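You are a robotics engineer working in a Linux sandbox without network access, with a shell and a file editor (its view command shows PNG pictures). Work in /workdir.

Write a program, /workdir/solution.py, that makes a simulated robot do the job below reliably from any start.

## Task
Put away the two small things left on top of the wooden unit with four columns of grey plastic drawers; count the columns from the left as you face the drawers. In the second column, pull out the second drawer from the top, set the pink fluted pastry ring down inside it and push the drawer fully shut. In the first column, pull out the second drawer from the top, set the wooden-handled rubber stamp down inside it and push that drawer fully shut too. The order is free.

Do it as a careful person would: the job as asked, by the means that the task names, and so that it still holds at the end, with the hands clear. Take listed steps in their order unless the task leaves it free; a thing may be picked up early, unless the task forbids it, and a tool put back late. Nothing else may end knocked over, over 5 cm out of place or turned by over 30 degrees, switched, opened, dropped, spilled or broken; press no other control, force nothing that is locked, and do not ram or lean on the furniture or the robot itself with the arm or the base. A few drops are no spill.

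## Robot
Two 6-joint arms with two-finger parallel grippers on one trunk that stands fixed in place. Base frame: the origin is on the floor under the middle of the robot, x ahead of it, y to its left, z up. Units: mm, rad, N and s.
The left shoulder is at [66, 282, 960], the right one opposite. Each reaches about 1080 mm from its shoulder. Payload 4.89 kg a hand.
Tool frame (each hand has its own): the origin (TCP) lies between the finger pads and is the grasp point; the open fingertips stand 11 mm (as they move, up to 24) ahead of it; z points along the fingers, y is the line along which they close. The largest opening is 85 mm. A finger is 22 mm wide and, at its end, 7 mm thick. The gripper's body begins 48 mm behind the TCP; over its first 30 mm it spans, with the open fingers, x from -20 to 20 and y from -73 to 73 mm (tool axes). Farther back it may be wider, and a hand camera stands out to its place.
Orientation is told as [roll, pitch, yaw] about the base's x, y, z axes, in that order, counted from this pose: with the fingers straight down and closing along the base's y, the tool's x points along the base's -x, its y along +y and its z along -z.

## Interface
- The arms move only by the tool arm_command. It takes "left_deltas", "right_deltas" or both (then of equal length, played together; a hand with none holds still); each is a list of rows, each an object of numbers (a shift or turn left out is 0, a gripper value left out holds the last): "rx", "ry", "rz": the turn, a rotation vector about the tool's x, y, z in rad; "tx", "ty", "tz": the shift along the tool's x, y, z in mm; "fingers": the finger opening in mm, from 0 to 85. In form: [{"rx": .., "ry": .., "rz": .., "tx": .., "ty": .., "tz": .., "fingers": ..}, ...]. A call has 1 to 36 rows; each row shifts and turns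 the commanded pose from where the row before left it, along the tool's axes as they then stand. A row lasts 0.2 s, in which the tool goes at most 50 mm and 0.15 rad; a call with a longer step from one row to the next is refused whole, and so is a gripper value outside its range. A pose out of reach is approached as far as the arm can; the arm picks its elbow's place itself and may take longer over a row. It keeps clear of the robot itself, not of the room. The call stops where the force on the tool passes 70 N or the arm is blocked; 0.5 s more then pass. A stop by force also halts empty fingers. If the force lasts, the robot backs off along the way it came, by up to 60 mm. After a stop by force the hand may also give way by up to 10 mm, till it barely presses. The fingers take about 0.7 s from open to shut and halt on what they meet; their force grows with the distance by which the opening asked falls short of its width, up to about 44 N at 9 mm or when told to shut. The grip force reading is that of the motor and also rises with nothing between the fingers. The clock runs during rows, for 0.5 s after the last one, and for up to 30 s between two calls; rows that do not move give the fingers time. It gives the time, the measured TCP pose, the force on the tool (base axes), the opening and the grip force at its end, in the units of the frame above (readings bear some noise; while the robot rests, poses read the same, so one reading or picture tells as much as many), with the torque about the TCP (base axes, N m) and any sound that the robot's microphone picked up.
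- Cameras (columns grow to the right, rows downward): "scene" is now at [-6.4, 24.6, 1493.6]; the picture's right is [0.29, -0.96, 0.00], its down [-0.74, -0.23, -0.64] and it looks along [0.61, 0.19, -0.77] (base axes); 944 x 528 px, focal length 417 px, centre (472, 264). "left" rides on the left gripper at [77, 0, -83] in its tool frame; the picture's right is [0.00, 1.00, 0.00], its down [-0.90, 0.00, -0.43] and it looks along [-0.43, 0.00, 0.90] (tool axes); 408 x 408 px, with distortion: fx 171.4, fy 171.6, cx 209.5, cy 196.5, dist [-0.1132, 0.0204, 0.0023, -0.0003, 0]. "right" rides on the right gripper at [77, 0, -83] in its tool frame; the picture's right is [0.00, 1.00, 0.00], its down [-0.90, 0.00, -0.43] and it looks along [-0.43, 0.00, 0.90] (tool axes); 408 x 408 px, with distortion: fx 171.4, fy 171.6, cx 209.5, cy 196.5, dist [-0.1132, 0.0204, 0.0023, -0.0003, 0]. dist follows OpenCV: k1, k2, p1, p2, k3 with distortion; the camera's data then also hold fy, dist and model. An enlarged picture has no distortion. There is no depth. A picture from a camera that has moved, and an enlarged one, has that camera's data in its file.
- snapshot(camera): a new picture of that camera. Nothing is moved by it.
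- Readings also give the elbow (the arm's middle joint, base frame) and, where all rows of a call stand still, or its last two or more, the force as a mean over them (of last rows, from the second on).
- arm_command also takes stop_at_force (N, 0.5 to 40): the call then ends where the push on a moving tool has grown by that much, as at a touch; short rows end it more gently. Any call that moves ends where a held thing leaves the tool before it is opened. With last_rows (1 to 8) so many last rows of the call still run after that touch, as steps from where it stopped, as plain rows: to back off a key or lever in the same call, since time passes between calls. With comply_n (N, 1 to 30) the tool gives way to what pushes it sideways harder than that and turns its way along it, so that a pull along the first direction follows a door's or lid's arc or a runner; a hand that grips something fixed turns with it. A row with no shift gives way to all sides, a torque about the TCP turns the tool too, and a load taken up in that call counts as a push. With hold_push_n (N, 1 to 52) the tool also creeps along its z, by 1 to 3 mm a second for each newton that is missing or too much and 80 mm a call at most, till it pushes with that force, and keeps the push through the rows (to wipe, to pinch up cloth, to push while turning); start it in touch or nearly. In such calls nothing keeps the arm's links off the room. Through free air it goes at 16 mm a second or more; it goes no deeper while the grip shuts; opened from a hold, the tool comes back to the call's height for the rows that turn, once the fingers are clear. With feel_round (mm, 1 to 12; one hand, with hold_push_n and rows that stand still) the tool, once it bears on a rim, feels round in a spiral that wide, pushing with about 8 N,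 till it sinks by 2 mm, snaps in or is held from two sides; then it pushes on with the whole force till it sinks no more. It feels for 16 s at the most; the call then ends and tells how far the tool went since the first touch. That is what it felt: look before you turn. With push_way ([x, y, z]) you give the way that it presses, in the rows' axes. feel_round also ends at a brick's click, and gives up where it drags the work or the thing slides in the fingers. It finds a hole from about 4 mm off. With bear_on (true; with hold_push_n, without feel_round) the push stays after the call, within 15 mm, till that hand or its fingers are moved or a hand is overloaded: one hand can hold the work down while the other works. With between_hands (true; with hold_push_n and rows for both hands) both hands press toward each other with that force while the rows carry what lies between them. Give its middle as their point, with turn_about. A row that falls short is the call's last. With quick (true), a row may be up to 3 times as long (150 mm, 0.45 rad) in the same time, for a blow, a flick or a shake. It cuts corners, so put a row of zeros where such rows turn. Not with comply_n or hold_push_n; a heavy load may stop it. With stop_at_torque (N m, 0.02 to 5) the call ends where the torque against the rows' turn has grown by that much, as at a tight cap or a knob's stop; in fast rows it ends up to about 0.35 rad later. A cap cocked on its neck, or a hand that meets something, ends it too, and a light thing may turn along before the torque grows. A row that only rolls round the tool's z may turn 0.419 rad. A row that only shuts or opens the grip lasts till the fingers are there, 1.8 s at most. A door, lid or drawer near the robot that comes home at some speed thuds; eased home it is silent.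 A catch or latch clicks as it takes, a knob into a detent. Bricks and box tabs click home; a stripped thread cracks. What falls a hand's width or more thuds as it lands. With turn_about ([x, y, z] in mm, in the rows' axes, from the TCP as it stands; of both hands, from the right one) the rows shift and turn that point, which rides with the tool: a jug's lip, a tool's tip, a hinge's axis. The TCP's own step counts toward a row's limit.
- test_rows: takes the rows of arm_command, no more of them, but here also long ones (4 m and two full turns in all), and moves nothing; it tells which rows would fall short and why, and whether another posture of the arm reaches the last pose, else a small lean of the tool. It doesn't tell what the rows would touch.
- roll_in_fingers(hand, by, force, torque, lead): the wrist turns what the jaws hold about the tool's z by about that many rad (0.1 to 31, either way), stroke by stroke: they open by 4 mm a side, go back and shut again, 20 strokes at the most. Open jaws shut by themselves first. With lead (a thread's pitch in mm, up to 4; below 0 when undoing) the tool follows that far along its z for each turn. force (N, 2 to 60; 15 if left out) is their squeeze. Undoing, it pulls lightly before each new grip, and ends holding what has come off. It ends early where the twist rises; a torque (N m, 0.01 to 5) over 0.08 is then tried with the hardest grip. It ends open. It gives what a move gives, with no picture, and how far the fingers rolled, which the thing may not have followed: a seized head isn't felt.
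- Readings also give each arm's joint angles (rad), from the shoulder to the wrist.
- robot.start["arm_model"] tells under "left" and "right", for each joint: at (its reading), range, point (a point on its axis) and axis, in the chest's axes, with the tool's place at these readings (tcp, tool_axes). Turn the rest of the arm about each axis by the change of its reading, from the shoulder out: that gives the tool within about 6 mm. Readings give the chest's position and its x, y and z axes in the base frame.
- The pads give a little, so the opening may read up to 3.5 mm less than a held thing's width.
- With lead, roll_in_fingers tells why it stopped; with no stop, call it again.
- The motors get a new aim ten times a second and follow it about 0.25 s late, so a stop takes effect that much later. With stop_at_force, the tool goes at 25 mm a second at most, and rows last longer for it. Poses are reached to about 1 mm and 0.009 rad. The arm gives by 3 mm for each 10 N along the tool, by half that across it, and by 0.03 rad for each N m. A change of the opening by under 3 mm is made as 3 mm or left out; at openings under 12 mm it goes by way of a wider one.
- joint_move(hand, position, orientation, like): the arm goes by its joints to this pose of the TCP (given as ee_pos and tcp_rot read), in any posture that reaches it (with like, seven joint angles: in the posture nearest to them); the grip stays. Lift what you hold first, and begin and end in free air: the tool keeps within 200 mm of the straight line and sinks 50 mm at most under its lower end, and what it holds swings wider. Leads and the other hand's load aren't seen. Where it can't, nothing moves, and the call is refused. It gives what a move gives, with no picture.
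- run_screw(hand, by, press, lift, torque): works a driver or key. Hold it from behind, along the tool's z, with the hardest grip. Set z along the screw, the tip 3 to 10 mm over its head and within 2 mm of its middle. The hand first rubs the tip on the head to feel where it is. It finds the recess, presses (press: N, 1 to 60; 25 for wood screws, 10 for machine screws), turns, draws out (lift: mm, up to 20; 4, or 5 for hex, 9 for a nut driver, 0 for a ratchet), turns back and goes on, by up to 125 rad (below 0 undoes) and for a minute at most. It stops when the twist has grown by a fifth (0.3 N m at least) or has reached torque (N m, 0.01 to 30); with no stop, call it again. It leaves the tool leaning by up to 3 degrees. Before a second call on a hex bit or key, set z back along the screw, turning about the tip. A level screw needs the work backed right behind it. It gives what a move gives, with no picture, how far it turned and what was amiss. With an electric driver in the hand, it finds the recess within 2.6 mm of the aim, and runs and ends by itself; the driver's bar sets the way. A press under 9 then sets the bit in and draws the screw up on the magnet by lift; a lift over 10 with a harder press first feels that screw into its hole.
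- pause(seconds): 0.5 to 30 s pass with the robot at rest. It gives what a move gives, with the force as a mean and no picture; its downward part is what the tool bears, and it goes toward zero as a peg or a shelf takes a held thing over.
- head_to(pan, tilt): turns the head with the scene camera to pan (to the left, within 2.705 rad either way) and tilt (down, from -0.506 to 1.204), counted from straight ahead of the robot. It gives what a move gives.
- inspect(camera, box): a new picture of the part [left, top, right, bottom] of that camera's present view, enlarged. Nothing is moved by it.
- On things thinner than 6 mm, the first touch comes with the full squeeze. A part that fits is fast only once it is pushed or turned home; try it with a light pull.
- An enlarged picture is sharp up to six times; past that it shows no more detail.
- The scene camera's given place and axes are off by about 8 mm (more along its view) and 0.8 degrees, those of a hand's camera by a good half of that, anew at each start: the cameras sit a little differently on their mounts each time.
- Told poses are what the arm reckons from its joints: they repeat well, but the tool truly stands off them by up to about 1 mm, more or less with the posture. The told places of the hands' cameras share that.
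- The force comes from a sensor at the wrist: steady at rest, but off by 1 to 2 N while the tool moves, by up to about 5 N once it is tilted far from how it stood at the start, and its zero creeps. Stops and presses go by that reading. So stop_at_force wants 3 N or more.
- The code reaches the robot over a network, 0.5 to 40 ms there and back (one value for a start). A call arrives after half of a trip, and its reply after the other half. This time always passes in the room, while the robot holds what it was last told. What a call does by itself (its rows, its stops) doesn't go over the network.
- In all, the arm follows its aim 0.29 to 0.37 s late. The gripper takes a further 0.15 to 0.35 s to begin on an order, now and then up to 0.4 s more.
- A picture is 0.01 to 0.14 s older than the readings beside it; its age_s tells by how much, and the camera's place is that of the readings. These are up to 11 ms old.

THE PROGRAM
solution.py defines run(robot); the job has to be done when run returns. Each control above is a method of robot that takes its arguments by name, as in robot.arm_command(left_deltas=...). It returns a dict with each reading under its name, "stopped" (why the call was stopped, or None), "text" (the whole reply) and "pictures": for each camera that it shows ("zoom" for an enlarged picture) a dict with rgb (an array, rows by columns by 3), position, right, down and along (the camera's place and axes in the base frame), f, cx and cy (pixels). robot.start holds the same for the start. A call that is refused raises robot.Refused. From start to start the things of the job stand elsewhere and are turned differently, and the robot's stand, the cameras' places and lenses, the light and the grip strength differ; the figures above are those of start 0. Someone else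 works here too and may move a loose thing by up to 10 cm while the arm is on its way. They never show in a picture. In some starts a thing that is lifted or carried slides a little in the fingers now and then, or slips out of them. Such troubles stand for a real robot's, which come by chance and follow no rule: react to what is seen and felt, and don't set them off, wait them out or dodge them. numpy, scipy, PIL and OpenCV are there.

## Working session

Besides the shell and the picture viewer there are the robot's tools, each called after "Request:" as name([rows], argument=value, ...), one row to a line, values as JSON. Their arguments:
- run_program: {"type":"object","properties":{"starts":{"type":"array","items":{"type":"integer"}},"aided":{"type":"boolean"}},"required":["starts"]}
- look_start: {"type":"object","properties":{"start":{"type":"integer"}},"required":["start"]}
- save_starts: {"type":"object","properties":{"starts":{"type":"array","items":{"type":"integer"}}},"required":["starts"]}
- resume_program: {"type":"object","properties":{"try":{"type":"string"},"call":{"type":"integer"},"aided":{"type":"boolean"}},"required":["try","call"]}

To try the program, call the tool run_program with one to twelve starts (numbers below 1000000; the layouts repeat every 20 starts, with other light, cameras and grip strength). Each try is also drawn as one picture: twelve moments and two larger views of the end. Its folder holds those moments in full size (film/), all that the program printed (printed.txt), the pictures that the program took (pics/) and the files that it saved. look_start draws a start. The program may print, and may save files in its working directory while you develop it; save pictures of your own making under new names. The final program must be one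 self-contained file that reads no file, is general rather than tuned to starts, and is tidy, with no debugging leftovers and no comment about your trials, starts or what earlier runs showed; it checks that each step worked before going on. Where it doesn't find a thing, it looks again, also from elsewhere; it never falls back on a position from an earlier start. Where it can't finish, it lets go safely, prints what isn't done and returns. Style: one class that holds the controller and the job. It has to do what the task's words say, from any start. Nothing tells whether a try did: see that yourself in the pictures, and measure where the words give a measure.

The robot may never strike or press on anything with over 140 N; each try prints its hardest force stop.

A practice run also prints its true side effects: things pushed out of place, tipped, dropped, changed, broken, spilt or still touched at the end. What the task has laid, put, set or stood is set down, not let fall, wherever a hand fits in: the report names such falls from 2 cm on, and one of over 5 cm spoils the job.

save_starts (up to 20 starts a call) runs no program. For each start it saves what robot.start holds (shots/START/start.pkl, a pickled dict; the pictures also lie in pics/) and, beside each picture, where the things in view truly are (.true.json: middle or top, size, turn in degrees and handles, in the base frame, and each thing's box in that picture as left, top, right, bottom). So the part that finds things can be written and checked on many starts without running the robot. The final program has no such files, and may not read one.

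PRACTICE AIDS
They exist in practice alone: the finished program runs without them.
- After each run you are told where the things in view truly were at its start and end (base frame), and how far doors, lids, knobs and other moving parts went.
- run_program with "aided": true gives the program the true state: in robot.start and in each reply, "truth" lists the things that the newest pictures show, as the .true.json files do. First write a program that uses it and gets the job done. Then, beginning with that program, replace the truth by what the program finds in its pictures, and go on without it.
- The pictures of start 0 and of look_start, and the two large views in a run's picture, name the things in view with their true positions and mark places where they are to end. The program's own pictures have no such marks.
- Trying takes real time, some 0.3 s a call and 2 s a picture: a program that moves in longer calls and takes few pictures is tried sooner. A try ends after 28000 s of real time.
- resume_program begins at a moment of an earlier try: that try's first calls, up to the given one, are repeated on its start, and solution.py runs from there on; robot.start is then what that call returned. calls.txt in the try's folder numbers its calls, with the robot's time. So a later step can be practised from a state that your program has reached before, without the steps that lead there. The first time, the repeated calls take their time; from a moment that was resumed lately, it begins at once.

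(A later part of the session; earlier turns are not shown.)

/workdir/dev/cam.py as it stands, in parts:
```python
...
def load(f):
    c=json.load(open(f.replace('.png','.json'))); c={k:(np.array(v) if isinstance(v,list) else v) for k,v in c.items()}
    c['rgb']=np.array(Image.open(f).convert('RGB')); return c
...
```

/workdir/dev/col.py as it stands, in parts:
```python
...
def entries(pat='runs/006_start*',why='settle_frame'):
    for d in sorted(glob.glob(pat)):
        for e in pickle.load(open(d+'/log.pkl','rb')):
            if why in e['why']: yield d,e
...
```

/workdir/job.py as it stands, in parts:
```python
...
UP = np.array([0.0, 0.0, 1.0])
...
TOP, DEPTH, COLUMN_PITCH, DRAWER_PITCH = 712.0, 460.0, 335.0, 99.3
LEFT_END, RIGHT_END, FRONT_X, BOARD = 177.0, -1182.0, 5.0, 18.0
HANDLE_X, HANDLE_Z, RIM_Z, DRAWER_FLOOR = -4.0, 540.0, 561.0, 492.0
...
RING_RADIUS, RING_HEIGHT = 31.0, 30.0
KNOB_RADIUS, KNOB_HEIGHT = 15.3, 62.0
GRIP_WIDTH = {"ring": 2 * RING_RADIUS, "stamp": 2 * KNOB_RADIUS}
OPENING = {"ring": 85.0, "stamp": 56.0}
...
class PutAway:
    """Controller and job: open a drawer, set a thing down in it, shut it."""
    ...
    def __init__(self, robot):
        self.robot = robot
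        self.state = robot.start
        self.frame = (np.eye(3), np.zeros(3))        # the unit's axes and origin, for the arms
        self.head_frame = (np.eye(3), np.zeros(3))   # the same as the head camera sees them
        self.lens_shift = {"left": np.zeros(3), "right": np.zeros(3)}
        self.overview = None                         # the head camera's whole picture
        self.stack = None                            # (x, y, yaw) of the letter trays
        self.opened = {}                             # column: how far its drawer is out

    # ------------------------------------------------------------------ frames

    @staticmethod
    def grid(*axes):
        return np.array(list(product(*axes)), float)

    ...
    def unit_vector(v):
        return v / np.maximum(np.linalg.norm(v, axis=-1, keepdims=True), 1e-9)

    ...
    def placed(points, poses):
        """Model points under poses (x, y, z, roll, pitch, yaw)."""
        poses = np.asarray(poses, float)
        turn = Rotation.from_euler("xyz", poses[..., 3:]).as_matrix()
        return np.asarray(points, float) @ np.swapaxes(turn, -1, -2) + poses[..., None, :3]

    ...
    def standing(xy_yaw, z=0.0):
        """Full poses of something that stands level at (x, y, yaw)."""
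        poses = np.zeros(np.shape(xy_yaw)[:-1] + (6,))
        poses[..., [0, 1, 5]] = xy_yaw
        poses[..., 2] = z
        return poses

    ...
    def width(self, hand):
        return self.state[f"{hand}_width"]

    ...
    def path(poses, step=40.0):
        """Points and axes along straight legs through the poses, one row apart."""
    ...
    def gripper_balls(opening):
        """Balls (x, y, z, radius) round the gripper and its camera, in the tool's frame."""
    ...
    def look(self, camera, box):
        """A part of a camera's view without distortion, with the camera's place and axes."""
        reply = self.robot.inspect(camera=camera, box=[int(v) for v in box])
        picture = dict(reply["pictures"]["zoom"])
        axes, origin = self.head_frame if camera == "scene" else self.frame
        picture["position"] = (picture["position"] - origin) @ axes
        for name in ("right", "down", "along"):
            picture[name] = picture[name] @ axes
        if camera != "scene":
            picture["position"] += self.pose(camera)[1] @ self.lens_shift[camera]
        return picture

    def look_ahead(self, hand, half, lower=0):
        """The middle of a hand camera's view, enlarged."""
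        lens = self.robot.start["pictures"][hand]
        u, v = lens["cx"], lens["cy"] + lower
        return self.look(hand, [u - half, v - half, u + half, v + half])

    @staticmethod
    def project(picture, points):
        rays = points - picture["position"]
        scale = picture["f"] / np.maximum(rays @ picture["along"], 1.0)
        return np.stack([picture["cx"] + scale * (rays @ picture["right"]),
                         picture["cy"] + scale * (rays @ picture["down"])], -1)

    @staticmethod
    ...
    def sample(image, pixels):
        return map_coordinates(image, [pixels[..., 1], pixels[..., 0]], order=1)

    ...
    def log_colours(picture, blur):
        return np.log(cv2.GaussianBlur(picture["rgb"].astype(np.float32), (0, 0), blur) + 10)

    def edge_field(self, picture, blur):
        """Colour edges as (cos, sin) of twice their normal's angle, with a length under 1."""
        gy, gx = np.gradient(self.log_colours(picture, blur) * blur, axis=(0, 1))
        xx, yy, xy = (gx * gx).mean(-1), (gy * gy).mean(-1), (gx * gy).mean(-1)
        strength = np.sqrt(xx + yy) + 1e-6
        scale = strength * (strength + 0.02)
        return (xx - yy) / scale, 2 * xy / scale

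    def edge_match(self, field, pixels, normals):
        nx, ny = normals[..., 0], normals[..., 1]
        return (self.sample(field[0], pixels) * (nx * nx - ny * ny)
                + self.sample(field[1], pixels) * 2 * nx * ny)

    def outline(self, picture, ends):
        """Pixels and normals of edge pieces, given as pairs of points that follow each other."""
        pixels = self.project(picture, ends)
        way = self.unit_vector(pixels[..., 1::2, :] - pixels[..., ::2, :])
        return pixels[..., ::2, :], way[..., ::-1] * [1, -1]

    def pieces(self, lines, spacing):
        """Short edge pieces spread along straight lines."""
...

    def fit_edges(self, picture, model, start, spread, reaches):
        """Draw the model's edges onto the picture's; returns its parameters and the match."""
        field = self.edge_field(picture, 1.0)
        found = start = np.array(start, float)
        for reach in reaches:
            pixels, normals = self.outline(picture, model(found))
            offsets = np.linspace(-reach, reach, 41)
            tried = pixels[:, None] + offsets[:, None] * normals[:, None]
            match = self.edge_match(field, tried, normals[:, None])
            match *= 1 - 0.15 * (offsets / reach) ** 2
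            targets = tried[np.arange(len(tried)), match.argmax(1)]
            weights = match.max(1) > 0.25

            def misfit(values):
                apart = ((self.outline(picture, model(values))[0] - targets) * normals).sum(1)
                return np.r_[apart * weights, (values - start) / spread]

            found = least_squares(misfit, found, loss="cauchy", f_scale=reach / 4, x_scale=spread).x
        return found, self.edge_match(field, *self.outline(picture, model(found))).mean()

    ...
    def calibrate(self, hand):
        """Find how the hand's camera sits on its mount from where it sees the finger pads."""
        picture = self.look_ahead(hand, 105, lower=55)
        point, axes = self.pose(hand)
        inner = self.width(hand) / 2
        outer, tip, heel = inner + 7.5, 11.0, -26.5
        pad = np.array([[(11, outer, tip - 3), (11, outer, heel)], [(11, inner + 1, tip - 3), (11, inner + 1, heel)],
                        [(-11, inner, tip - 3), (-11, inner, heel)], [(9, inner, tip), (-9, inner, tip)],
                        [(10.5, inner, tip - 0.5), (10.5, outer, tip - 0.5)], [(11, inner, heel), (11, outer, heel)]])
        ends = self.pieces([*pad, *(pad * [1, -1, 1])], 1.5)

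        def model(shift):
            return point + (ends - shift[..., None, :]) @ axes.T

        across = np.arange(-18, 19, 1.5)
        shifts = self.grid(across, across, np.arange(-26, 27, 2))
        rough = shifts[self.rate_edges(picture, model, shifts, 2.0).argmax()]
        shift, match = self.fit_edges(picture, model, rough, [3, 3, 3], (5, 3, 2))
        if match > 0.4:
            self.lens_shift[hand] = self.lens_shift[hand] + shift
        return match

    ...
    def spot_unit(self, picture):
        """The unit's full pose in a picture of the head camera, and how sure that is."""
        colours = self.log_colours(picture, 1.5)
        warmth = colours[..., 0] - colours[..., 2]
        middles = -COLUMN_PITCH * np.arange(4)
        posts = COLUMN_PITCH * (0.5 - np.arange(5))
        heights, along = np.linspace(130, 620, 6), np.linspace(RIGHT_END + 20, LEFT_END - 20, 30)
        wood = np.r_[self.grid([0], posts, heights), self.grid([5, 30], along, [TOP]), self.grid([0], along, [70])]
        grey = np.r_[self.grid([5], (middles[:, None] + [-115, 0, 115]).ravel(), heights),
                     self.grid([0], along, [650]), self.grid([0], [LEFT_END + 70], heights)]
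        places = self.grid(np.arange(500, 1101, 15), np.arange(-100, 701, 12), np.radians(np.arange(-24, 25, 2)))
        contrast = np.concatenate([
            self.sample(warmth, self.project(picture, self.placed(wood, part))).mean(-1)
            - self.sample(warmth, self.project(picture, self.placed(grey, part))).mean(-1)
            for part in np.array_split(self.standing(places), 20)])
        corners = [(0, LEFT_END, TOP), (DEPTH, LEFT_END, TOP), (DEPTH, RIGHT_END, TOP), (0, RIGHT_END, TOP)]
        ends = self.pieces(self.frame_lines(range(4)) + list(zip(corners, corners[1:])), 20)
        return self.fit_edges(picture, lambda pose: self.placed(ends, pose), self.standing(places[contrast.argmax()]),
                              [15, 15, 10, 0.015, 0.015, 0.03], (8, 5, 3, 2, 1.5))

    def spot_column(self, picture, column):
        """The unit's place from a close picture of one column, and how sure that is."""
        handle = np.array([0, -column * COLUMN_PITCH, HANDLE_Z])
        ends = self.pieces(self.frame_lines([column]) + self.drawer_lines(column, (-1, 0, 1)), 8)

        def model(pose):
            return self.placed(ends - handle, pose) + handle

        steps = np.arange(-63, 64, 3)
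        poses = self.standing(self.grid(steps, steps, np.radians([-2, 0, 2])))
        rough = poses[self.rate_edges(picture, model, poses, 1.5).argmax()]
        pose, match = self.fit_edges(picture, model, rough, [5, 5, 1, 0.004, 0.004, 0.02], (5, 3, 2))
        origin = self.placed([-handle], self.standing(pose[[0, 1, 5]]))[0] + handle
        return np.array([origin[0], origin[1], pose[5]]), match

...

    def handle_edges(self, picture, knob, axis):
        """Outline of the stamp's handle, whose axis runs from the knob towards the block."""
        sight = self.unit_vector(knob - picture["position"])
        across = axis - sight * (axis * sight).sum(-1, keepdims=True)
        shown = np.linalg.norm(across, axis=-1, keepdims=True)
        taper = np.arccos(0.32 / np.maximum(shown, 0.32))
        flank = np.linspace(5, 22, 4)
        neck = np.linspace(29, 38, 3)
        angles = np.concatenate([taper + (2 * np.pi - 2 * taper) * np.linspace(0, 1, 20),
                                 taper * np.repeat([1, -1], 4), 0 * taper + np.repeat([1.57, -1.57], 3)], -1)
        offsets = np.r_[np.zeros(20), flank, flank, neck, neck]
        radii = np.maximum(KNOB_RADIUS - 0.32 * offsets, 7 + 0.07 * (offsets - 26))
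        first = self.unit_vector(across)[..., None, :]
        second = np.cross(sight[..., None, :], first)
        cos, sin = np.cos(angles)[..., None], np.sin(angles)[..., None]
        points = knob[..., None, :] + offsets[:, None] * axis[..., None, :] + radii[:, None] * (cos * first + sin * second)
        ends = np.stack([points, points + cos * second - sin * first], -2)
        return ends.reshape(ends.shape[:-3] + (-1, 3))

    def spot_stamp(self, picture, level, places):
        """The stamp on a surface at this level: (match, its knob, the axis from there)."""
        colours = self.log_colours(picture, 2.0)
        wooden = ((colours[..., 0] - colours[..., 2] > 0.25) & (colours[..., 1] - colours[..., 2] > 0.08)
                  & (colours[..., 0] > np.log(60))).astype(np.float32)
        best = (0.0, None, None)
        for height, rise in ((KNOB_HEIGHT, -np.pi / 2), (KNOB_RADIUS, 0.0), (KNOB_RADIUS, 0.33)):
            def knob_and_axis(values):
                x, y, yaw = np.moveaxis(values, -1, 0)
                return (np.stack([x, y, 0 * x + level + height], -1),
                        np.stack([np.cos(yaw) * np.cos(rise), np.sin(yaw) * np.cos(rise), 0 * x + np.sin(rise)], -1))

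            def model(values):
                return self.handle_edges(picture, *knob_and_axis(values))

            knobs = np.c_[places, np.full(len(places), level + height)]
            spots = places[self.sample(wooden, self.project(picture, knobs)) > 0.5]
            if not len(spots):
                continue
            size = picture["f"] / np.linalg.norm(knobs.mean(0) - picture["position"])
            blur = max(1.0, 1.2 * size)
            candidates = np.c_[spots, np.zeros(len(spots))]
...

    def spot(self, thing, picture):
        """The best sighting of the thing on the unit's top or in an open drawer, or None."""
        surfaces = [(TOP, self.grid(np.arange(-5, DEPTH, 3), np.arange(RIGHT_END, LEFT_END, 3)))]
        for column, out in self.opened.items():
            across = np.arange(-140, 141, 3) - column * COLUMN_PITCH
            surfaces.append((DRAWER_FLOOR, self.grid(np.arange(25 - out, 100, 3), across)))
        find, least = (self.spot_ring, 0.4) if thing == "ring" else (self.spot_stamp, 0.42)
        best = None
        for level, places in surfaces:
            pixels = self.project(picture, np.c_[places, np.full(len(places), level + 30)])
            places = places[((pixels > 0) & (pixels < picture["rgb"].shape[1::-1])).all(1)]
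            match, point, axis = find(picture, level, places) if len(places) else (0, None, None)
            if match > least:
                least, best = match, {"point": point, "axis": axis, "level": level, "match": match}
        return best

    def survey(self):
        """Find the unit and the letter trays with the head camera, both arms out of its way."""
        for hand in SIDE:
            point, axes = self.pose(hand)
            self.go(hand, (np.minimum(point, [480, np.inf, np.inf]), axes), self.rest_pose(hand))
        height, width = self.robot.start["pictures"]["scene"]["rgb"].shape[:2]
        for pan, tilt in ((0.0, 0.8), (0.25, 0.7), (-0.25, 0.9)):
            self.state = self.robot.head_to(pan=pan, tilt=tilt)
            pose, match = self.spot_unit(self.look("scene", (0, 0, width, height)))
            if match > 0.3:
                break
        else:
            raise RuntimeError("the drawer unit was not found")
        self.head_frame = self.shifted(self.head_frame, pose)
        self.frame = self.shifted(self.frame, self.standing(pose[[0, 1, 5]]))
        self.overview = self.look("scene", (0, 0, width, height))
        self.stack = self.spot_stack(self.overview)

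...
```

```bash
cd /workdir && grep -hE "^(spot|HOLD|ERR)|left the tool" runs/008_start31/trace.txt | sed 's/array//g; s/cpu.*//; s/[()]//g; s/  */ /g' | cut -c1-150; tail -12 runs/008_start31/trace.txt | cut -c1-150
```

```text
spot stamp [ 66.3, -128.3, 774. ], [ 0., 0., -1.], 0.56 true [ 67., -126., 774.], 0 
spot stamp [ 65.2, -127.1, 774. ], [ 0., 0., -1.], 0.67 true [ 67., -126., 774.], 0 
HOLD True
spot stamp [144.6, -43.1, 727.3], [ 0.88, -0.47, 0. ], 0.62 true [172.13736056, -15.45055774, 769.82416338], 36 
spot stamp [224.4, -8.5, 727.3], [-0.84, -0.54, 0. ], 0.58 true [172.13736056, -15.45055774, 769.82416338], 36 
spot stamp [ 317.2, -176.7, 727.3], [ 0.68, -0.66, 0.32], 0.54 true [172.13736056, -15.45055774, 769.82416338], 36 
spot stamp [167.4, -20.3, 774. ], [ 0., 0., -1.], 0.53 true [172.13736056, -15.45055774, 769.82416338], 36 
spot stamp [168.9, -18.6, 774. ], [ 0., 0., -1.], 0.62 true [172.13736056, -15.45055774, 769.82416338], 36 
spot stamp [170.1, -21.2, 774. ], [ 0., 0., -1.], 0.8 true [172.13736056, -15.45055774, 769.82416338], 36 
HOLD True
spot stamp [125.1, 75.1, 727.3], [ 0.45, -0.89, 0. ], 0.74 true [123.5527864 , 78.89442719, 728. ], 89 
spot stamp [125.1, 75.7, 727.3], [ 0.05, -0.94, 0.32], 0.73 true [123.5527864 , 78.89442719, 728. ], 89 
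spot stamp [313.2, 122.3, 727.3], [-0.79, 0.61, 0. ], 0.55 true [123.5527864 , 78.89442719, 728. ], 89 
spot stamp [125.5, 77.5, 727.3], [ 0.06, -0.94, 0.32], 0.68 true [123.5527864 , 78.89442719, 728. ], 89 
spot stamp [122.8, 76.1, 727.3], [ 0.47, -0.88, 0. ], 0.7 true [123.5527864 , 78.89442719, 728. ], 89 
spot stamp [123.2, 75.9, 727.3], [ 0.46, -0.89, 0. ], 0.71 true [123.5527864 , 78.89442719, 728. ], 89 
HOLD True
spot stamp [-196.2, -64.8, 507.3], [ 0.91, -0.27, 0.32], 0.79 true [-191.90815322, -60.72755403, 506.68214637], 108 
spot stamp [ 337. , -197.7, 727.3], [1. , 0.06, 0. ], 0.46 true [-191.90815322, -60.72755403, 506.68214637], 108 
spot stamp [-192.4, -63.2, 507.3], [ 0.9 , -0.28, 0.32], 0.6 true [-191.90815322, -60.72755403, 506.68214637], 108 
spot stamp [-191.1, -62.7, 507.3], [ 0.9 , -0.29, 0.32], 0.82 true [-191.90815322, -60.72755403, 506.68214637], 108 
spot stamp [-190.7, -63.4, 507.3], [ 0.96, -0.29, 0. ], 0.68 true [-191.90815322, -60.72755403, 506.68214637], 108 
spot stamp [-190.9, -62.8, 507.3], [ 0.96, -0.3 , 0. ], 0.83 true [-191.90815322, -60.72755403, 506.68214637], 108 
HOLD True
 190s l n9 [-190.8 -60. 705.4] F [-0.7, 0.0, -0.1] w 0.0 stopped in row 7 left hand: the held thing left the tool; the commanded pose is now the measu
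ERR the left hand did not arrive stopped in row 7 left hand: the held thing left the tool; the commanded pose is now the measured one
  177s l n3 [-231.8 -100.9  611.3] F [-0.1, 0.3, 0.2] w 56.0  
spot stamp (array([-190.7,  -63.4,  507.3]), array([ 0.96, -0.29,  0.  ]), 0.68) true (array([-191.90815322,  -60.72755403,  506.68214637]), 108) cpu 
  179s l n1 [-232.  -101.   611.4] F [0.0, 0.4, 0.0] w 56.0  
plan z [-0.08  0.02 -1.  ] y [ 0.26  0.97 -0.  ] (-110,) cpu 0.3
  181s l n6 [-183.2  -63.4  611.3] F [-0.3, 0.0, -0.2] w 56.0  
spot stamp (array([-190.9,  -62.8,  507.3]), array([ 0.96, -0.3 ,  0.  ]), 0.83) true (array([-191.90815322,  -60.72755403,  506.68214637]), 108) cpu 
  183s l n2 [-186.3  -62.1  571.8] F [-0.3, 0.0, 0.0] w 56.0  
  186s l n11 [-190.4  -61.3  521.5] F [-0.4, 0.3, 0.2] w 56.0  
  188s l n1 [-190.3  -61.3  521.8] F [-0.2, 0.3, 0.4] w 31.1  
HOLD True
  190s l n9 [-190.8  -60.   705.4] F [-0.7, 0.0, -0.1] w 0.0 stopped in row 7 (left hand): the held thing left the tool; the commanded pose is now the
ERR the left hand did not arrive (stopped in row 7 (left hand): the held thing left the tool; the commanded pose is now the measured one)
```

```bash
cd /workdir && cat > /tmp/a.py <<'EOF'
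import sys; sys.path.insert(0,'/workdir/dev')
from col import *
J=PutAway(Fake); ims=[]
for d,e in entries('runs/008_start*','look_ahead'):
    t=e['truth'].get('rubber stamp')
    if t and t['tilt']>10 :
        ims.append(cv2.resize(e['picture']['rgb'],(230,230),interpolation=cv2.INTER_AREA)); print(t['tilt'],t['centre'][2],t['handles'][0][2],end=' | ')
print(len(ims))
ims=ims[::2][:24]
while len(ims)%6: ims.append(0*ims[0])
cv2.imwrite('/tmp/o.png',np.vstack([np.hstack(ims[i:i+6]) for i in range(0,len(ims),6)])[...,::-1])
EOF
python /tmp/a.py
```

```text
89 507.0 508.0 | 89 507.0 508.0 | 89 507.0 508.0 | 89 507.0 508.0 | 89 507.0 508.0 | 89 728.0 728.0 | 89 728.0 728.0 | 89 728.0 728.0 | 89 728.0 728.0 | 89 728.0 728.0 | 89 728.0 728.0 | 89 728.0 728.0 | 89 728.0 728.0 | 89 728.0 728.0 | 89 728.0 728.0 | 89 507.0 508.0 | 89 507.0 508.0 | 89 507.0 508.0 | 89 507.0 508.0 | 89 507.0 508.0 | 89 728.0 728.0 | 89 728.0 728.0 | 89 728.0 728.0 | 89 728.0 728.0 | 89 728.0 728.0 | 89 728.0 728.0 | 89 728.0 728.0 | 89 728.0 728.0 | 89 728.0 728.0 | 89 728.0 728.0 | 89 507.0 508.0 | 89 507.0 508.0 | 89 507.0 508.0 | 36 751.0 769.0 | 36 751.0 769.0 | 36 751.0 769.0 | 36 751.0 769.0 | 36 751.0 769.0 | 89 728.0 728.0 | 89 728.0 728.0 | 89 728.0 728.0 | 89 728.0 728.0 | 89 728.0 728.0 | 108 514.0 507.0 | 108 514.0 507.0 | 108 514.0 507.0 | 108 514.0 507.0 | 89 728.0 728.0 | 89 728.0 728.0 | 89 728.0 728.0 | 89 728.0 728.0 | 89 728.0 728.0 | 89 507.0 508.0 | 89 507.0 508.0 | 54
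```

View /tmp/o.png

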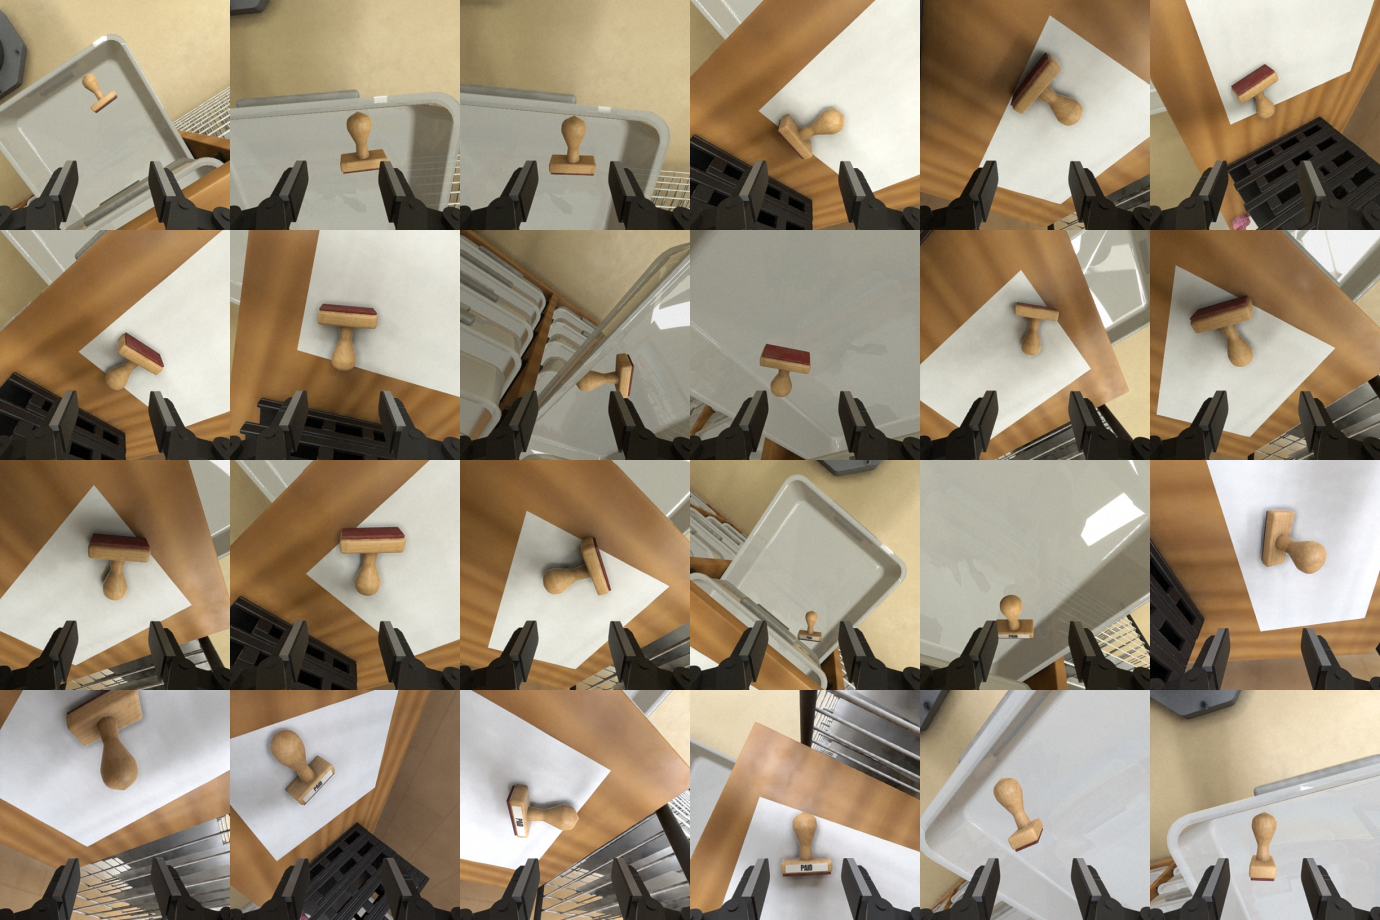

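```bash
cd /workdir && python - <<'EOF'
s=open('job.py').read()
def rep(a,b):
    global s
    assert s.count(a)==1,(s.count(a),a)
    s=s.replace(a,b)
def between(a,b,new):
    global s
    i=s.index(a); j=s.index(b,i); s=s[:i]+new+s[j:]
rep('''KNOB_RADIUS, KNOB_HEIGHT = 15.3, 62.0
''','''KNOB_RADIUS = 15.3
BLOCK_MIDDLE, BLOCK_HALF = np.array([0.0, 0.0, -50.5]), np.array([30.0, 15.0, 9.0])  # from the knob
STAMP_RESTS = ((62.0, 0, 0), (57.5, 36, 0), (16.0, 89, 0), (15.3, 0, 108))  # knob height, roll, pitch
''')
between('    def handle_edges','    def spot(self','''    def handle_edges(self, picture, knob, axis):
        """Outline of the stamp's handle, whose axis runs from the knob towards the block."""
        sight = self.unit_vector(knob - picture["position"])
        across = axis - sight * (axis * sight).sum(-1, keepdims=True)
        taper = np.arccos(0.32 / np.maximum(np.linalg.norm(across, axis=-1, keepdims=True), 0.32))
        flank, neck = np.linspace(5, 22, 4), np.linspace(29, 38, 3)
        angles = np.concatenate([taper + (2 * np.pi - 2 * taper) * np.linspace(0, 1, 20),
                                 taper * np.repeat([1, -1], 4),
                                 0 * taper + np.repeat([1.57, -1.57], 3)], -1)
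        offsets = np.r_[np.zeros(20), flank, flank, neck, neck][:, None]
        radii = np.maximum(KNOB_RADIUS - 0.32 * offsets, 7 + 0.07 * (offsets - 26))
        first = self.unit_vector(across)[..., None, :]
        second = np.cross(sight[..., None, :], first)
        cos, sin = np.cos(angles)[..., None], np.sin(angles)[..., None]
        points = knob[..., None, :] + offsets * axis[..., None, :] + radii * (cos * first + sin * second)
        ends = np.stack([points, points + cos * second - sin * first], -2)
        return ends.reshape(ends.shape[:-3] + (-1, 3))

    def stamp_edges(self, picture, poses):
        """Outlines of the stamp's handle and of its block, for poses of the knob."""
        turn = Rotation.from_euler("xyz", poses[..., 3:]).as_matrix()
        camera = (picture["position"] - poses[..., None, :3]) @ turn - BLOCK_MIDDLE
        corners = BLOCK_HALF * [(1, 1, -1), (1, -1, -1), (1, -1, 1), (-1, -1, 1), (-1, 1, 1), (-1, 1, -1)]
        hexagon = self.pieces(list(zip(corners, np.roll(corners, 1, 0))), 8)
        block = self.placed(BLOCK_MIDDLE + np.sign(camera) * hexagon, poses)
        return self.handle_edges(picture, poses[..., :3], -turn[..., 2]), block

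    def round_places(self, picture, field, wooden, centres):
        """The few of these points where something of the knob's colour and outline shows."""
        centres = centres[self.sample(wooden, self.project(picture, centres)) > 0.5]
        sight = self.unit_vector(centres - picture["position"])
        circles = self.handle_edges(picture, centres, sight + 0.01 * picture["right"])[:, :40]
        rating = self.edge_match(field, *self.outline(picture, circles)).mean(-1)
        found = []
        while len(found) < 20 and rating.max(initial=0) > 0.15:
            found.append(centres[rating.argmax()])
            rating[np.linalg.norm(centres - found[-1], axis=1) < 10] = 0
        return np.reshape(found, (-1, 3))

    def spot_stamp(self, picture, level, places):
        """The stamp on a surface at this level: (match, its knob, the axis from there)."""
        red, green, blue = np.moveaxis(self.log_colours(picture, 2.0), -1, 0)
        wooden = (red - blue > 0.25) & (green - blue > 0.08) & (red > np.log(60))
        wooden = (wooden & ~picture["hidden"]).astype(np.float32)
        middle = np.r_[places.mean(0), level]
        size = picture["f"] / np.linalg.norm(middle - picture["position"])
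        coarse, fine = self.edge_field(picture, max(1.0, 1.2 * size)), self.edge_field(picture, 1.0)
        nudges = self.standing(self.grid((-3, 0, 3), (-3, 0, 3), np.radians(np.arange(0, 360, 10))))
        best = (0.0, None, None)

        def rate(field, poses):
            parts = [self.edge_match(field, *self.outline(picture, ends)).mean(-1)
                     for ends in self.stamp_edges(picture, poses)]
            return np.sqrt(np.maximum(parts, 0).prod(0))

        for height, roll, pitch in STAMP_RESTS:
            rest = np.array([0, 0, level + height, np.radians(roll), np.radians(pitch), 0])

            def model(place):
                return np.concatenate(self.stamp_edges(picture, rest + self.standing(place)))

            rough = []
            for knob in self.round_places(picture, coarse, wooden, places @ np.eye(2, 3) + rest[:3]):
                poses = rest + nudges + np.r_[knob[:2], np.zeros(4)]
                rating = rate(coarse, poses)
                rough.append((rating.max(), *poses[rating.argmax(), [0, 1, 5]]))
            for _, *start in sorted(rough)[-2:]:
                place = self.fit_edges(picture, fine, model, start, [3, 3, 0.2], (3 * size, 2 * size, 1.5))[0]
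                pose = rest + self.standing(place)
                match = rate(fine, pose)
                if match > best[0]:
                    best = (match, pose[:3], Rotation.from_euler("xyz", pose[3:]).apply(-UP))
        return best

''')
rep('''    def fit_edges(self, picture, model, start, spread, reaches):
        """Draw the model's edges onto the picture's; returns its parameters and the match."""
        field = self.edge_field(picture, 1.0)
''','''    def fit_edges(self, picture, field, model, start, spread, reaches):
        """Draw the model's edges onto the picture's; returns its parameters and the match."""
''')
rep("self.fit_edges(picture, model, rough, [3, 3, 3]","self.fit_edges(picture, self.edge_field(picture, 1.0), model, rough, [3, 3, 3]")
rep("self.fit_edges(picture, lambda pose","self.fit_edges(picture, self.edge_field(picture, 1.0), lambda pose")
rep("self.fit_edges(picture, model, rough, [5, 5, 1,","self.fit_edges(picture, self.edge_field(picture, 1.0), model, rough, [5, 5, 1,")
rep('''        if camera != "scene":
            picture["position"] += self.pose(camera)[1] @ self.lens_shift[camera]
        return picture
''','''        if camera != "scene":
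            picture["position"] += self.pose(camera)[1] @ self.lens_shift[camera]
        picture["hidden"] = self.behind_fingers(picture, camera)
        return picture

    def behind_fingers(self, picture, camera):
        """The pixels that a hand's own gripper fills."""
        mask = np.zeros(picture["rgb"].shape[:2], np.uint8)
        if camera != "scene":
            point, axes = self.pose(camera)
            balls = self.gripper_balls(self.width(camera))[:13]
            centres = point + balls[:, :3] @ axes.T
            radii = picture["f"] * balls[:, 3] / ((centres - picture["position"]) @ picture["along"])
            for (u, v), radius in zip(self.project(picture, centres), radii):
                cv2.circle(mask, (int(u), int(v)), int(radius), 1, -1)
        return mask > 0
''')
open('job.py','w').write(s)
EOF
cat > dev/evalstamp.py <<'EOF'
import sys; sys.path.insert(0,'/workdir/dev')
from col import *
import time,os
from multiprocessing import Pool
np.set_printoptions(suppress=True,precision=1,linewidth=200)
def prep(e):
    J=PutAway(Fake); J.frame=e['frame']; J.state=e['state']; J.opened=e['opened']; J.stack=e['stack']
    p=dict(e['picture']); p['hidden']=J.behind_fingers(p,e['camera']); return J,p
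def truth(e,name='rubber stamp'):
    t=e['truth'].get(name)
    if not t or e['origin'] is None: return None
    if name!='rubber stamp': return np.array(t['centre'],float)-e['origin'],UP
    k=np.array(t['handles'][0],float)-e['origin']; c=np.array(t['centre'],float)-e['origin']; a=(c-k)/np.linalg.norm(c-k); return k-a,a
def data(pats):
    out=[]
    for pat in pats:
        for d,e in entries(pat,'look') if 0 else [(d,e) for d in sorted(glob.glob(pat)) for e in pickle.load(open(d+'/log.pkl','rb'))]:
            if not any(w in e['why'] for w in ('calibrate','settle_frame','survey')): out.append((d,e))
    return out
def one(de):
    d,e=de; J,p=prep(e); tr=truth(e); t0=time.time()
    res=[]
    for level,places in J.surfaces(p):
        near=np.linalg.norm(places-tr[0][:2],axis=1)<45 if tr and (tr[0][2]>700)==(level>700) else np.zeros(len(places),bool)
        a=J.spot_stamp(p,level,places)
        isT=a[1] is not None and tr is not None and np.linalg.norm(a[1]-tr[0])<20
        if isT:
            res.append(('T',a))
            if (~near).any(): res.append(('F',J.spot_stamp(p,level,places[~near])))
        else:
            res.append(('F',a))
            if near.any(): res.append(('t',J.spot_stamp(p,level,places[near])))
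    T=max([r for r in res if r[0] in 'Tt'],key=lambda r:r[1][0],default=None); F=max([r for r in res if r[0]=='F'],key=lambda r:r[1][0],default=None)
    return d,e['camera'],tr,T and T[1],F and F[1],time.time()-t0
if __name__=='__main__':
    D=data(sys.argv[1:]); print(len(D))
    with Pool(2) as P: R=P.map(one,D,chunksize=4)
    pickle.dump((D,R),open('/tmp/stamp_eval.pkl','wb'))
    T=np.array([r[3][0] for r in R if r[3] is not None]); F=np.array([r[4][0] for r in R if r[4] is not None])
    print('true',len(T),(np.sort(T)[:25]*100).round(),'median',np.median(T)); print('false',len(F),(np.sort(F)[-25:]*100).round(),np.median(F)); print('time',np.mean([r[5] for r in R]))
    for i,r in enumerate(R):
        if r[3] is not None and r[3][1] is not None:
            err=np.linalg.norm(r[3][1]-r[2][0]); ang=np.degrees(np.arccos(np.clip(r[3][2]@r[2][1],-1,1)))
            if r[3][0]<0.45 or err>(9 if r[1]=='scene' else 5) or ang>12: print(i,r[0][5:],r[1],'T %.2f err %.1f ang %.0f'%(r[3][0],err,ang),'F %.2f'%(r[4][0] if r[4] else 0),r[2][0])
EOF
python - <<'EOF'
s=open('/workdir/job.py').read()
i=s.index('    def spot(self'); j=s.index('    def survey')
s=s[:i]+'''    def surfaces(self, picture):
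        """The unit's top and the open drawers' floors: their level and the places in view."""
        floors = [(TOP, self.grid(np.arange(-5, DEPTH, 3), np.arange(RIGHT_END, LEFT_END, 3)))]
        for column, out in self.opened.items():
            across = np.arange(-140, 141, 3) - column * COLUMN_PITCH
            floors.append((DRAWER_FLOOR, self.grid(np.arange(15 - out, 100, 3), across)))
        for level, places in floors:
            pixels = self.project(picture, np.c_[places, np.full(len(places), level + 30)])
            shown = ((pixels > 0) & (pixels < picture["rgb"].shape[1::-1])).all(1)
            if shown.any():
                yield level, places[shown]

    def spot(self, thing, picture):
        """The best sighting of the thing on the unit's top or in an open drawer, or None."""
        find, least = (self.spot_ring, 0.4) if thing == "ring" else (self.spot_stamp, 0.42)
        best = None
        for level, places in self.surfaces(picture):
            match, point, axis = find(picture, level, places)
            if match > least:
                least, best = match, {"point": point, "axis": axis, "level": level, "match": match}
        return best

'''+s[j:]
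open('/workdir/job.py','w').write(s)
EOF
export OMP_NUM_THREADS=1 OPENBLAS_NUM_THREADS=1; time python dev/evalstamp.py 'runs/007*' 'runs/008*'
```

```text
136multiprocessing.pool.RemoteTraceback: 
"""
Traceback (most recent call last):
  File "/workdir/dev/evalstamp.py", line 25, in one
    a=J.spot_stamp(p,level,places)
  File "/workdir/job.py", line 545, in spot_stamp
    for knob in self.round_places(picture, coarse, wooden, places @ np.eye(2, 3) + rest[:3]):
                ~~~~~~~~~~~~~~~~~^^^^^^^^^^^^^^^^^^^^^^^^^^^^^^^^^^^^^^^^^^^^^^^^^^^^^^^^^^^
  File "/workdir/job.py", line 514, in round_places
    circles = self.handle_edges(picture, centres, sight + 0.01 * picture["right"])[:, :40]
              ~~~~~~~~~~~~~~~~~^^^^^^^^^^^^^^^^^^^^^^^^^^^^^^^^^^^^^^^^^^^^^^^^^^^
  File "/workdir/job.py", line 499, in handle_edges
    return ends.reshape(ends.shape[:-3] + (-1, 3))
           ~~~~~~~~~~~~^^^^^^^^^^^^^^^^^^^^^^^^^^^
ValueError: cannot reshape array of size 0 into shape (0,newaxis,3)
"""

The above exception was the direct cause of the following exception:

Traceback (most recent call last):
  File "/workdir/dev/evalstamp.py", line 37, in <module>
    with Pool(2) as P: R=P.map(one,D,chunksize=4)
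                         ~~~~~^^^^^^^^^^^^^^^^^^^
ValueError: cannot reshape array of size 0 into shape (0,newaxis,3)

real	1m51.591s
user	3m36.501s
sys	0m1.485s
```

```bash
cd /workdir && python - <<'EOF'
s=open('job.py').read()
def rep(a,b):
    global s
    assert s.count(a)==1,(s.count(a),a)
    s=s.replace(a,b)
rep("return ends.reshape(ends.shape[:-3] + (-1, 3))","return ends.reshape(ends.shape[:-3] + (2 * len(offsets), 3))")
rep('''        corners = BLOCK_HALF * [(1, 1, -1), (1, -1, -1), (1, -1, 1), (-1, -1, 1), (-1, 1, 1), (-1, 1, -1)]
        hexagon = self.pieces(list(zip(corners, np.roll(corners, 1, 0))), 8)
        block = self.placed(BLOCK_MIDDLE + np.sign(camera) * hexagon, poses)
''','''        block = self.placed(BLOCK_MIDDLE + np.sign(camera) * self.block_outline, poses)
''')
rep('''        self.opened = {}                             # column: how far its drawer is out
''','''        self.opened = {}                             # column: how far its drawer is out
        corners = BLOCK_HALF * [(1, 1, -1), (1, -1, -1), (1, -1, 1), (-1, -1, 1), (-1, 1, 1), (-1, 1, -1)]
        self.block_outline = self.pieces(list(zip(corners, np.roll(corners, 1, 0))), 8)
''')
rep('''            found = least_squares(misfit, found, loss="cauchy", f_scale=reach / 4, x_scale=spread).x
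''','''            found = least_squares(misfit, found, loss="cauchy", f_scale=reach / 4, x_scale=spread,
                                  ftol=1e-4).x
''')
open('job.py','w').write(s)
EOF
cat > /tmp/p.py <<'EOF'
import sys; sys.path.insert(0,'/workdir/dev')
from evalstamp import *
import cProfile,pstats
D=data(['runs/007_start10'])
pr=cProfile.Profile(); pr.enable()
for d,e in D:
    J,p=prep(e); t=time.time(); r=J.spot('stamp',p); print(e['camera'],p['rgb'].shape,r,round(time.time()-t,1))
pr.disable(); pstats.Stats(pr).sort_stats('cumtime').print_stats(14)
EOF
export OMP_NUM_THREADS=1 OPENBLAS_NUM_THREADS=1; python /tmp/p.py | cut -c1-170
```

```text
scene (528, 944, 3) None 1.0
right (408, 408, 3) None 1.0
right (408, 408, 3) None 0.4
scene (528, 944, 3) {'point': array([ 39.8, -97.1, 774. ]), 'axis': array([ 0.,  0., -1.]), 'level': 712.0, 'match': np.float64(0.538251935852632)} 1.0
left (408, 408, 3) {'point': array([  37.9, -104.5,  774. ]), 'axis': array([ 0.,  0., -1.]), 'level': 712.0, 'match': np.float64(0.48523863199475253)} 1.1
left (408, 408, 3) None 0.8
         1861597 function calls (1860599 primitive calls) in 5.145 seconds

   Ordered by: cumulative time
   List reduced from 336 to 14 due to restriction <14>

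   ncalls  tottime  percall  cumtime  percall filename:lineno(function)
        6    0.003    0.000    5.141    0.857 /workdir/job.py:570(spot)
        9    0.020    0.002    5.040    0.560 /workdir/job.py:523(spot_stamp)
      534    0.007    0.000    2.128    0.004 /workdir/job.py:534(rate)
     4598    0.375    0.000    1.904    0.000 /workdir/job.py:504(stamp_edges)
     4634    1.024    0.000    1.751    0.000 /workdir/job.py:486(handle_edges)
       64    0.011    0.000    1.431    0.022 /workdir/job.py:335(fit_edges)
       36    0.025    0.001    1.135    0.032 /workdir/job.py:511(round_places)
     3808    0.022    0.000    0.988    0.000 /workdir/job.py:347(misfit)
```

```bash
cd /workdir && export OMP_NUM_THREADS=1 OPENBLAS_NUM_THREADS=1; time python dev/evalstamp.py 'runs/007*' 'runs/008*'
```

```text
136
true 107 [34. 37. 37. 38. 39. 39. 40. 40. 42. 42. 42. 43. 44. 44. 44. 46. 46. 46. 46. 46. 47. 47. 47. 47. 47.] median 0.533555855810851
false 136 [37. 37. 38. 38. 38. 38. 38. 39. 39. 39. 39. 39. 39. 39. 40. 40. 40. 40. 41. 42. 43. 44. 46. 47. 53.] 0.32684297332062506
time 1.1510703423443962
10 007_start3 left T 0.44 err 2.5 ang 0 F 0.36 [ 142. -109.  774.]
21 007_start6 scene T 0.44 err 2.0 ang 0 F 0.25 [  60. -129.  774.]
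58 008_start24 left T 0.42 err 0.9 ang 1 F 0.31 [134. -40. 728.]
60 008_start24 left T 0.44 err 4.6 ang 3 F 0.35 [134. -40. 728.]
61 008_start24 left T 0.42 err 2.2 ang 23 F 0.27 [134. -40. 728.]
63 008_start24 left T 0.39 err 0.9 ang 7 F 0.33 [134. -40. 728.]
74 008_start24 left T 0.37 err 7.8 ang 8 F 0.33 [ -47.3 -103.7  508. ]
80 008_start24 left T 0.34 err 3.8 ang 1 F 0.38 [124.6 -16.2 728. ]
83 008_start24 left T 0.37 err 5.6 ang 1 F 0.32 [124.6 -16.2 728. ]
84 008_start24 left T 0.40 err 0.3 ang 2 F 0.40 [126.8 -52.6 728. ]
87 008_start24 left T 0.55 err 1.8 ang 20 F 0.36 [126.8 -52.6 728. ]
89 008_start24 left T 0.42 err 4.9 ang 4 F 0.29 [126.8 -52.6 728. ]
95 008_start24 left T 0.39 err 1.1 ang 2 F 0.29 [-14.8  69.4 508. ]
97 008_start31 left T 0.43 err 2.3 ang 0 F 0.40 [  67. -126.  774.]
110 008_start31 left T 0.66 err 5.2 ang 2 F 0.24 [-191.9  -60.7  506.7]
127 008_start37 left T 0.40 err 4.8 ang 1 F 0.27 [ 137.3 -115.7  728. ]
128 008_start37 left T 0.53 err 1.7 ang 21 F 0.25 [ 137.3 -115.7  728. ]
130 008_start37 left T 0.38 err 0.1 ang 3 F 0.33 [ 137.3 -115.7  728. ]
real	1m19.744s
user	2m34.900s
sys	0m1.434s
```

```bash
cd /workdir && cat > dev/showstamp.py <<'EOF'
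import sys; sys.path.insert(0,'/workdir/dev')
from evalstamp import *
D,R=pickle.load(open('/tmp/stamp_eval.pkl','rb'))
def crop(i,k):
    J,p=prep(D[i][1]); m,knob,axis=R[i][k][:3]
    best=None
    for h,r,pi in STAMP_RESTS:
        for yaw in np.radians(np.arange(0,360,1.)):
            pose=np.r_[knob,np.radians([r,pi]),yaw]
            if Rotation.from_euler('xyz',pose[3:]).apply(-UP)@axis>0.9998:
                ends=np.concatenate(J.stamp_edges(p,pose))
                if best is None: f=J.edge_field(p,1.0)
                s=J.edge_match(f,*J.outline(p,ends)).mean()
                if best is None or s>best[0]: best=(s,ends)
    px=J.project(p,best[1][::2]); c=(px.min(0)+px.max(0))/2; half=np.ptp(px,axis=0).max()*0.7; sc=115/half
    M=np.array([[sc,0,115-sc*c[0]],[0,sc,115-sc*c[1]]]); im=cv2.warpAffine(p['rgb'],M,(230,230),flags=cv2.INTER_CUBIC)
    for u,v in (px-c)*sc+115: cv2.circle(im,(int(round(u)),int(round(v))),1,(0,0,255),-1)
    cv2.putText(im,f'{i} {m:.2f} {D[i][1]["camera"][0]} x{sc:.1f}',(2,14),0,.5,(255,0,0),1); return im
T=sorted([i for i,r in enumerate(R) if r[3] and r[3][1] is not None],key=lambda i:R[i][3][0])[:12]
F=sorted([i for i,r in enumerate(R) if r[4] and r[4][1] is not None],key=lambda i:-R[i][4][0])[:6]
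ims=[crop(i,3) for i in T]+[crop(i,4) for i in F]
cv2.imwrite('/tmp/o.png',np.vstack([np.hstack(ims[i:i+6]) for i in range(0,len(ims),6)])[...,::-1])
EOF
python dev/showstamp.py
```

```text
(no output)
```

View /tmp/o.png

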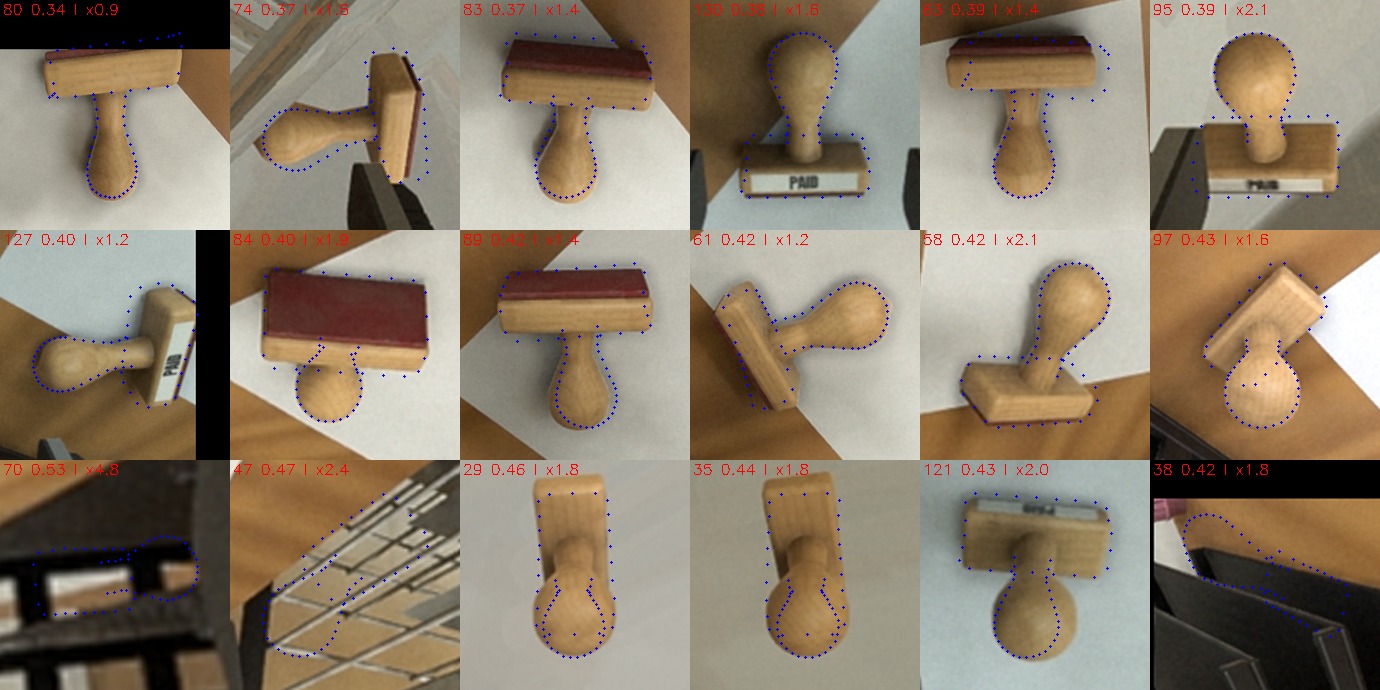

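```bash
cd /workdir && cat > /tmp/dims.py <<'EOF'
import sys; sys.path.insert(0,'/workdir/dev')
from evalstamp import *
from scipy.optimize import minimize
D,R=pickle.load(open('/tmp/stamp_eval.pkl','rb'))
np.set_printoptions(precision=2)
items=[]
for (d,e),r in zip(D,R):
    t=e['truth'].get('rubber stamp')
    if e['camera']=='scene' or not r[3] or r[3][1] is None or r[3][0]<0.4 or t['tilt'] not in (0,89): continue
    J,p=prep(e); f=J.edge_field(p,1.3); knob,axis=r[3][1:3]; best=None
    if axis@r[2][1]<0.99: continue
    roll=np.radians(t['tilt']); ys=np.radians(np.arange(0,360,2.))
    poses=np.c_[np.tile(knob,(180,1)),0*ys+roll,0*ys,ys]
    s=J.edge_match(f,*J.outline(p,np.concatenate(J.stamp_edges(p,poses),-2))).mean(-1)
    items.append([J,p,f,poses[s.argmax()]])
print(len(items))
# refit each with free height too, then measure signed offsets (mm) of every piece
offs=[];mt=[]
for it in items:
    J,p,f,pose=it
    model=lambda v: np.concatenate(J.stamp_edges(p,np.r_[v[:3],pose[3:5],v[3]]))
    size=p['f']/np.linalg.norm(pose[:3]-p['position'])
    v,m=J.fit_edges(p,f,model,pose[[0,1,2,5]],[3,3,1,0.2],(3*size,2*size))
    ends=model(v); px,n=J.outline(p,ends)
    c=np.where(np.arange(len(px))[:,None]<34,0,J.project(p,J.placed([BLOCK_MIDDLE],np.r_[v[:3],pose[3:5],v[3]])))
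    ax=Rotation.from_euler('xyz',np.r_[pose[3:5],v[3]]).apply(-UP); t=np.r_[np.zeros(20),np.linspace(5,22,4),np.linspace(5,22,4),[29,33.5,38]*2]
    c[:34]=J.project(p,v[:3]+t[:,None]*ax); n*=np.sign(((px-c)*n).sum(1))[:,None]
    o=np.linspace(-4,4,33); M=J.edge_match(f,px[:,None]+o[:,None]*size*n[:,None],n[:,None])
    offs.append(np.where(M.max(1)>0.4,o[M.argmax(1)],np.nan)); mt.append(pose[3])
offs=np.array(offs); mt=np.array(mt)
for name,m in (('upright',mt==0),('lying',mt>0)):
    print(name,m.sum()); md=np.nanmedian(offs[m],0); print(' knob',md[:20]); print(' flank',md[20:28],'neck',md[28:34]); print(' block',md[34:]); print(' seen',(~np.isnan(offs[m])).mean(0))
print(items[0][0].block_outline[::2])
EOF
python /tmp/dims.py
```

```text
64
upright 29
 knob [0.25 0.25 0.   0.   0.25 0.25 0.   0.   0.   0.   0.   0.   0.   0.25 0.25 0.25 0.   0.   0.25 0.25]
 flank [ 0.5   0.5  -0.25 -0.88  0.25  0.25  0.    0.  ] neck [-1.12 -1.75  0.25  0.    0.25  0.  ]
 block [-0.75 -1.25 -0.75 -1.    0.   -0.25 -0.5  -0.25  0.25  0.    0.    0.   -0.5  -1.   -1.   -1.25 -2.   -1.5  -1.   -1.75 -1.12 -1.5   0.    0.25]
 seen [0.93 1.   1.   1.   1.   0.97 1.   0.97 0.97 0.93 0.97 1.   0.97 0.97 0.97 0.93 1.   1.   0.97 1.   0.93 0.83 0.86 0.97 0.97 1.   0.93 0.93 0.9  1.   1.   0.79 0.9  0.97 1.   1.   1.   1.   0.93
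 1.   1.   1.   1.   0.86 0.66 0.93 0.79 0.83 0.66 0.59 0.97 1.   1.   0.79 0.83 0.34 0.93 0.76]
lying 35
 knob [ 0.25  0.25  0.    0.    0.25  0.5   0.25 -0.12 -0.25 -0.25  0.    0.    0.    0.25  0.5   0.5   0.25  0.    0.25  0.38]
 flank [ 0.    0.   -0.25 -0.5   0.25  0.   -0.12 -0.5 ] neck [0. 0. 0. 0. 0. 0.]
 block [-3.   -3.   -2.75 -2.25 -2.75 -2.5  -2.5   0.25 -0.25 -0.38 -0.12  0.   -0.75 -0.25 -0.12 -0.25 -0.5  -1.   -1.75 -0.25 -1.   -0.75  0.    0.25]
 seen [1.   1.   1.   1.   1.   0.97 0.97 0.97 1.   0.94 1.   1.   1.   1.   1.   1.   1.   1.   1.   0.97 1.   0.97 0.97 0.97 0.97 0.97 0.97 0.97 0.97 0.94 0.66 0.97 0.86 0.69 1.   0.97 0.94 0.89 1.
 1.   0.97 0.89 0.83 0.57 0.74 0.94 0.91 0.83 0.69 0.69 0.94 1.   1.   0.91 1.   0.97 0.83 0.86]
[[ 25.71  15.    -9.  ]
 [ 17.14  15.    -9.  ]
 [  8.57  15.    -9.  ]
 [  0.    15.    -9.  ]
 [ -8.57  15.    -9.  ]
 [-17.14  15.    -9.  ]
 [-25.71  15.    -9.  ]
 [ 30.   -10.    -9.  ]
 [ 30.     0.    -9.  ]
 [ 30.    10.    -9.  ]
 [ 30.   -15.     4.5 ]
 [ 30.   -15.    -4.5 ]
 [-25.71 -15.     9.  ]
 [-17.14 -15.     9.  ]
 [ -8.57 -15.     9.  ]
 [  0.   -15.     9.  ]
 [  8.57 -15.     9.  ]
 [ 17.14 -15.     9.  ]
 [ 25.71 -15.     9.  ]
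 [-30.    10.     9.  ]
 [-30.     0.     9.  ]
 [-30.   -10.     9.  ]
 [-30.    15.    -4.5 ]
 [-30.    15.     4.5 ]]
```

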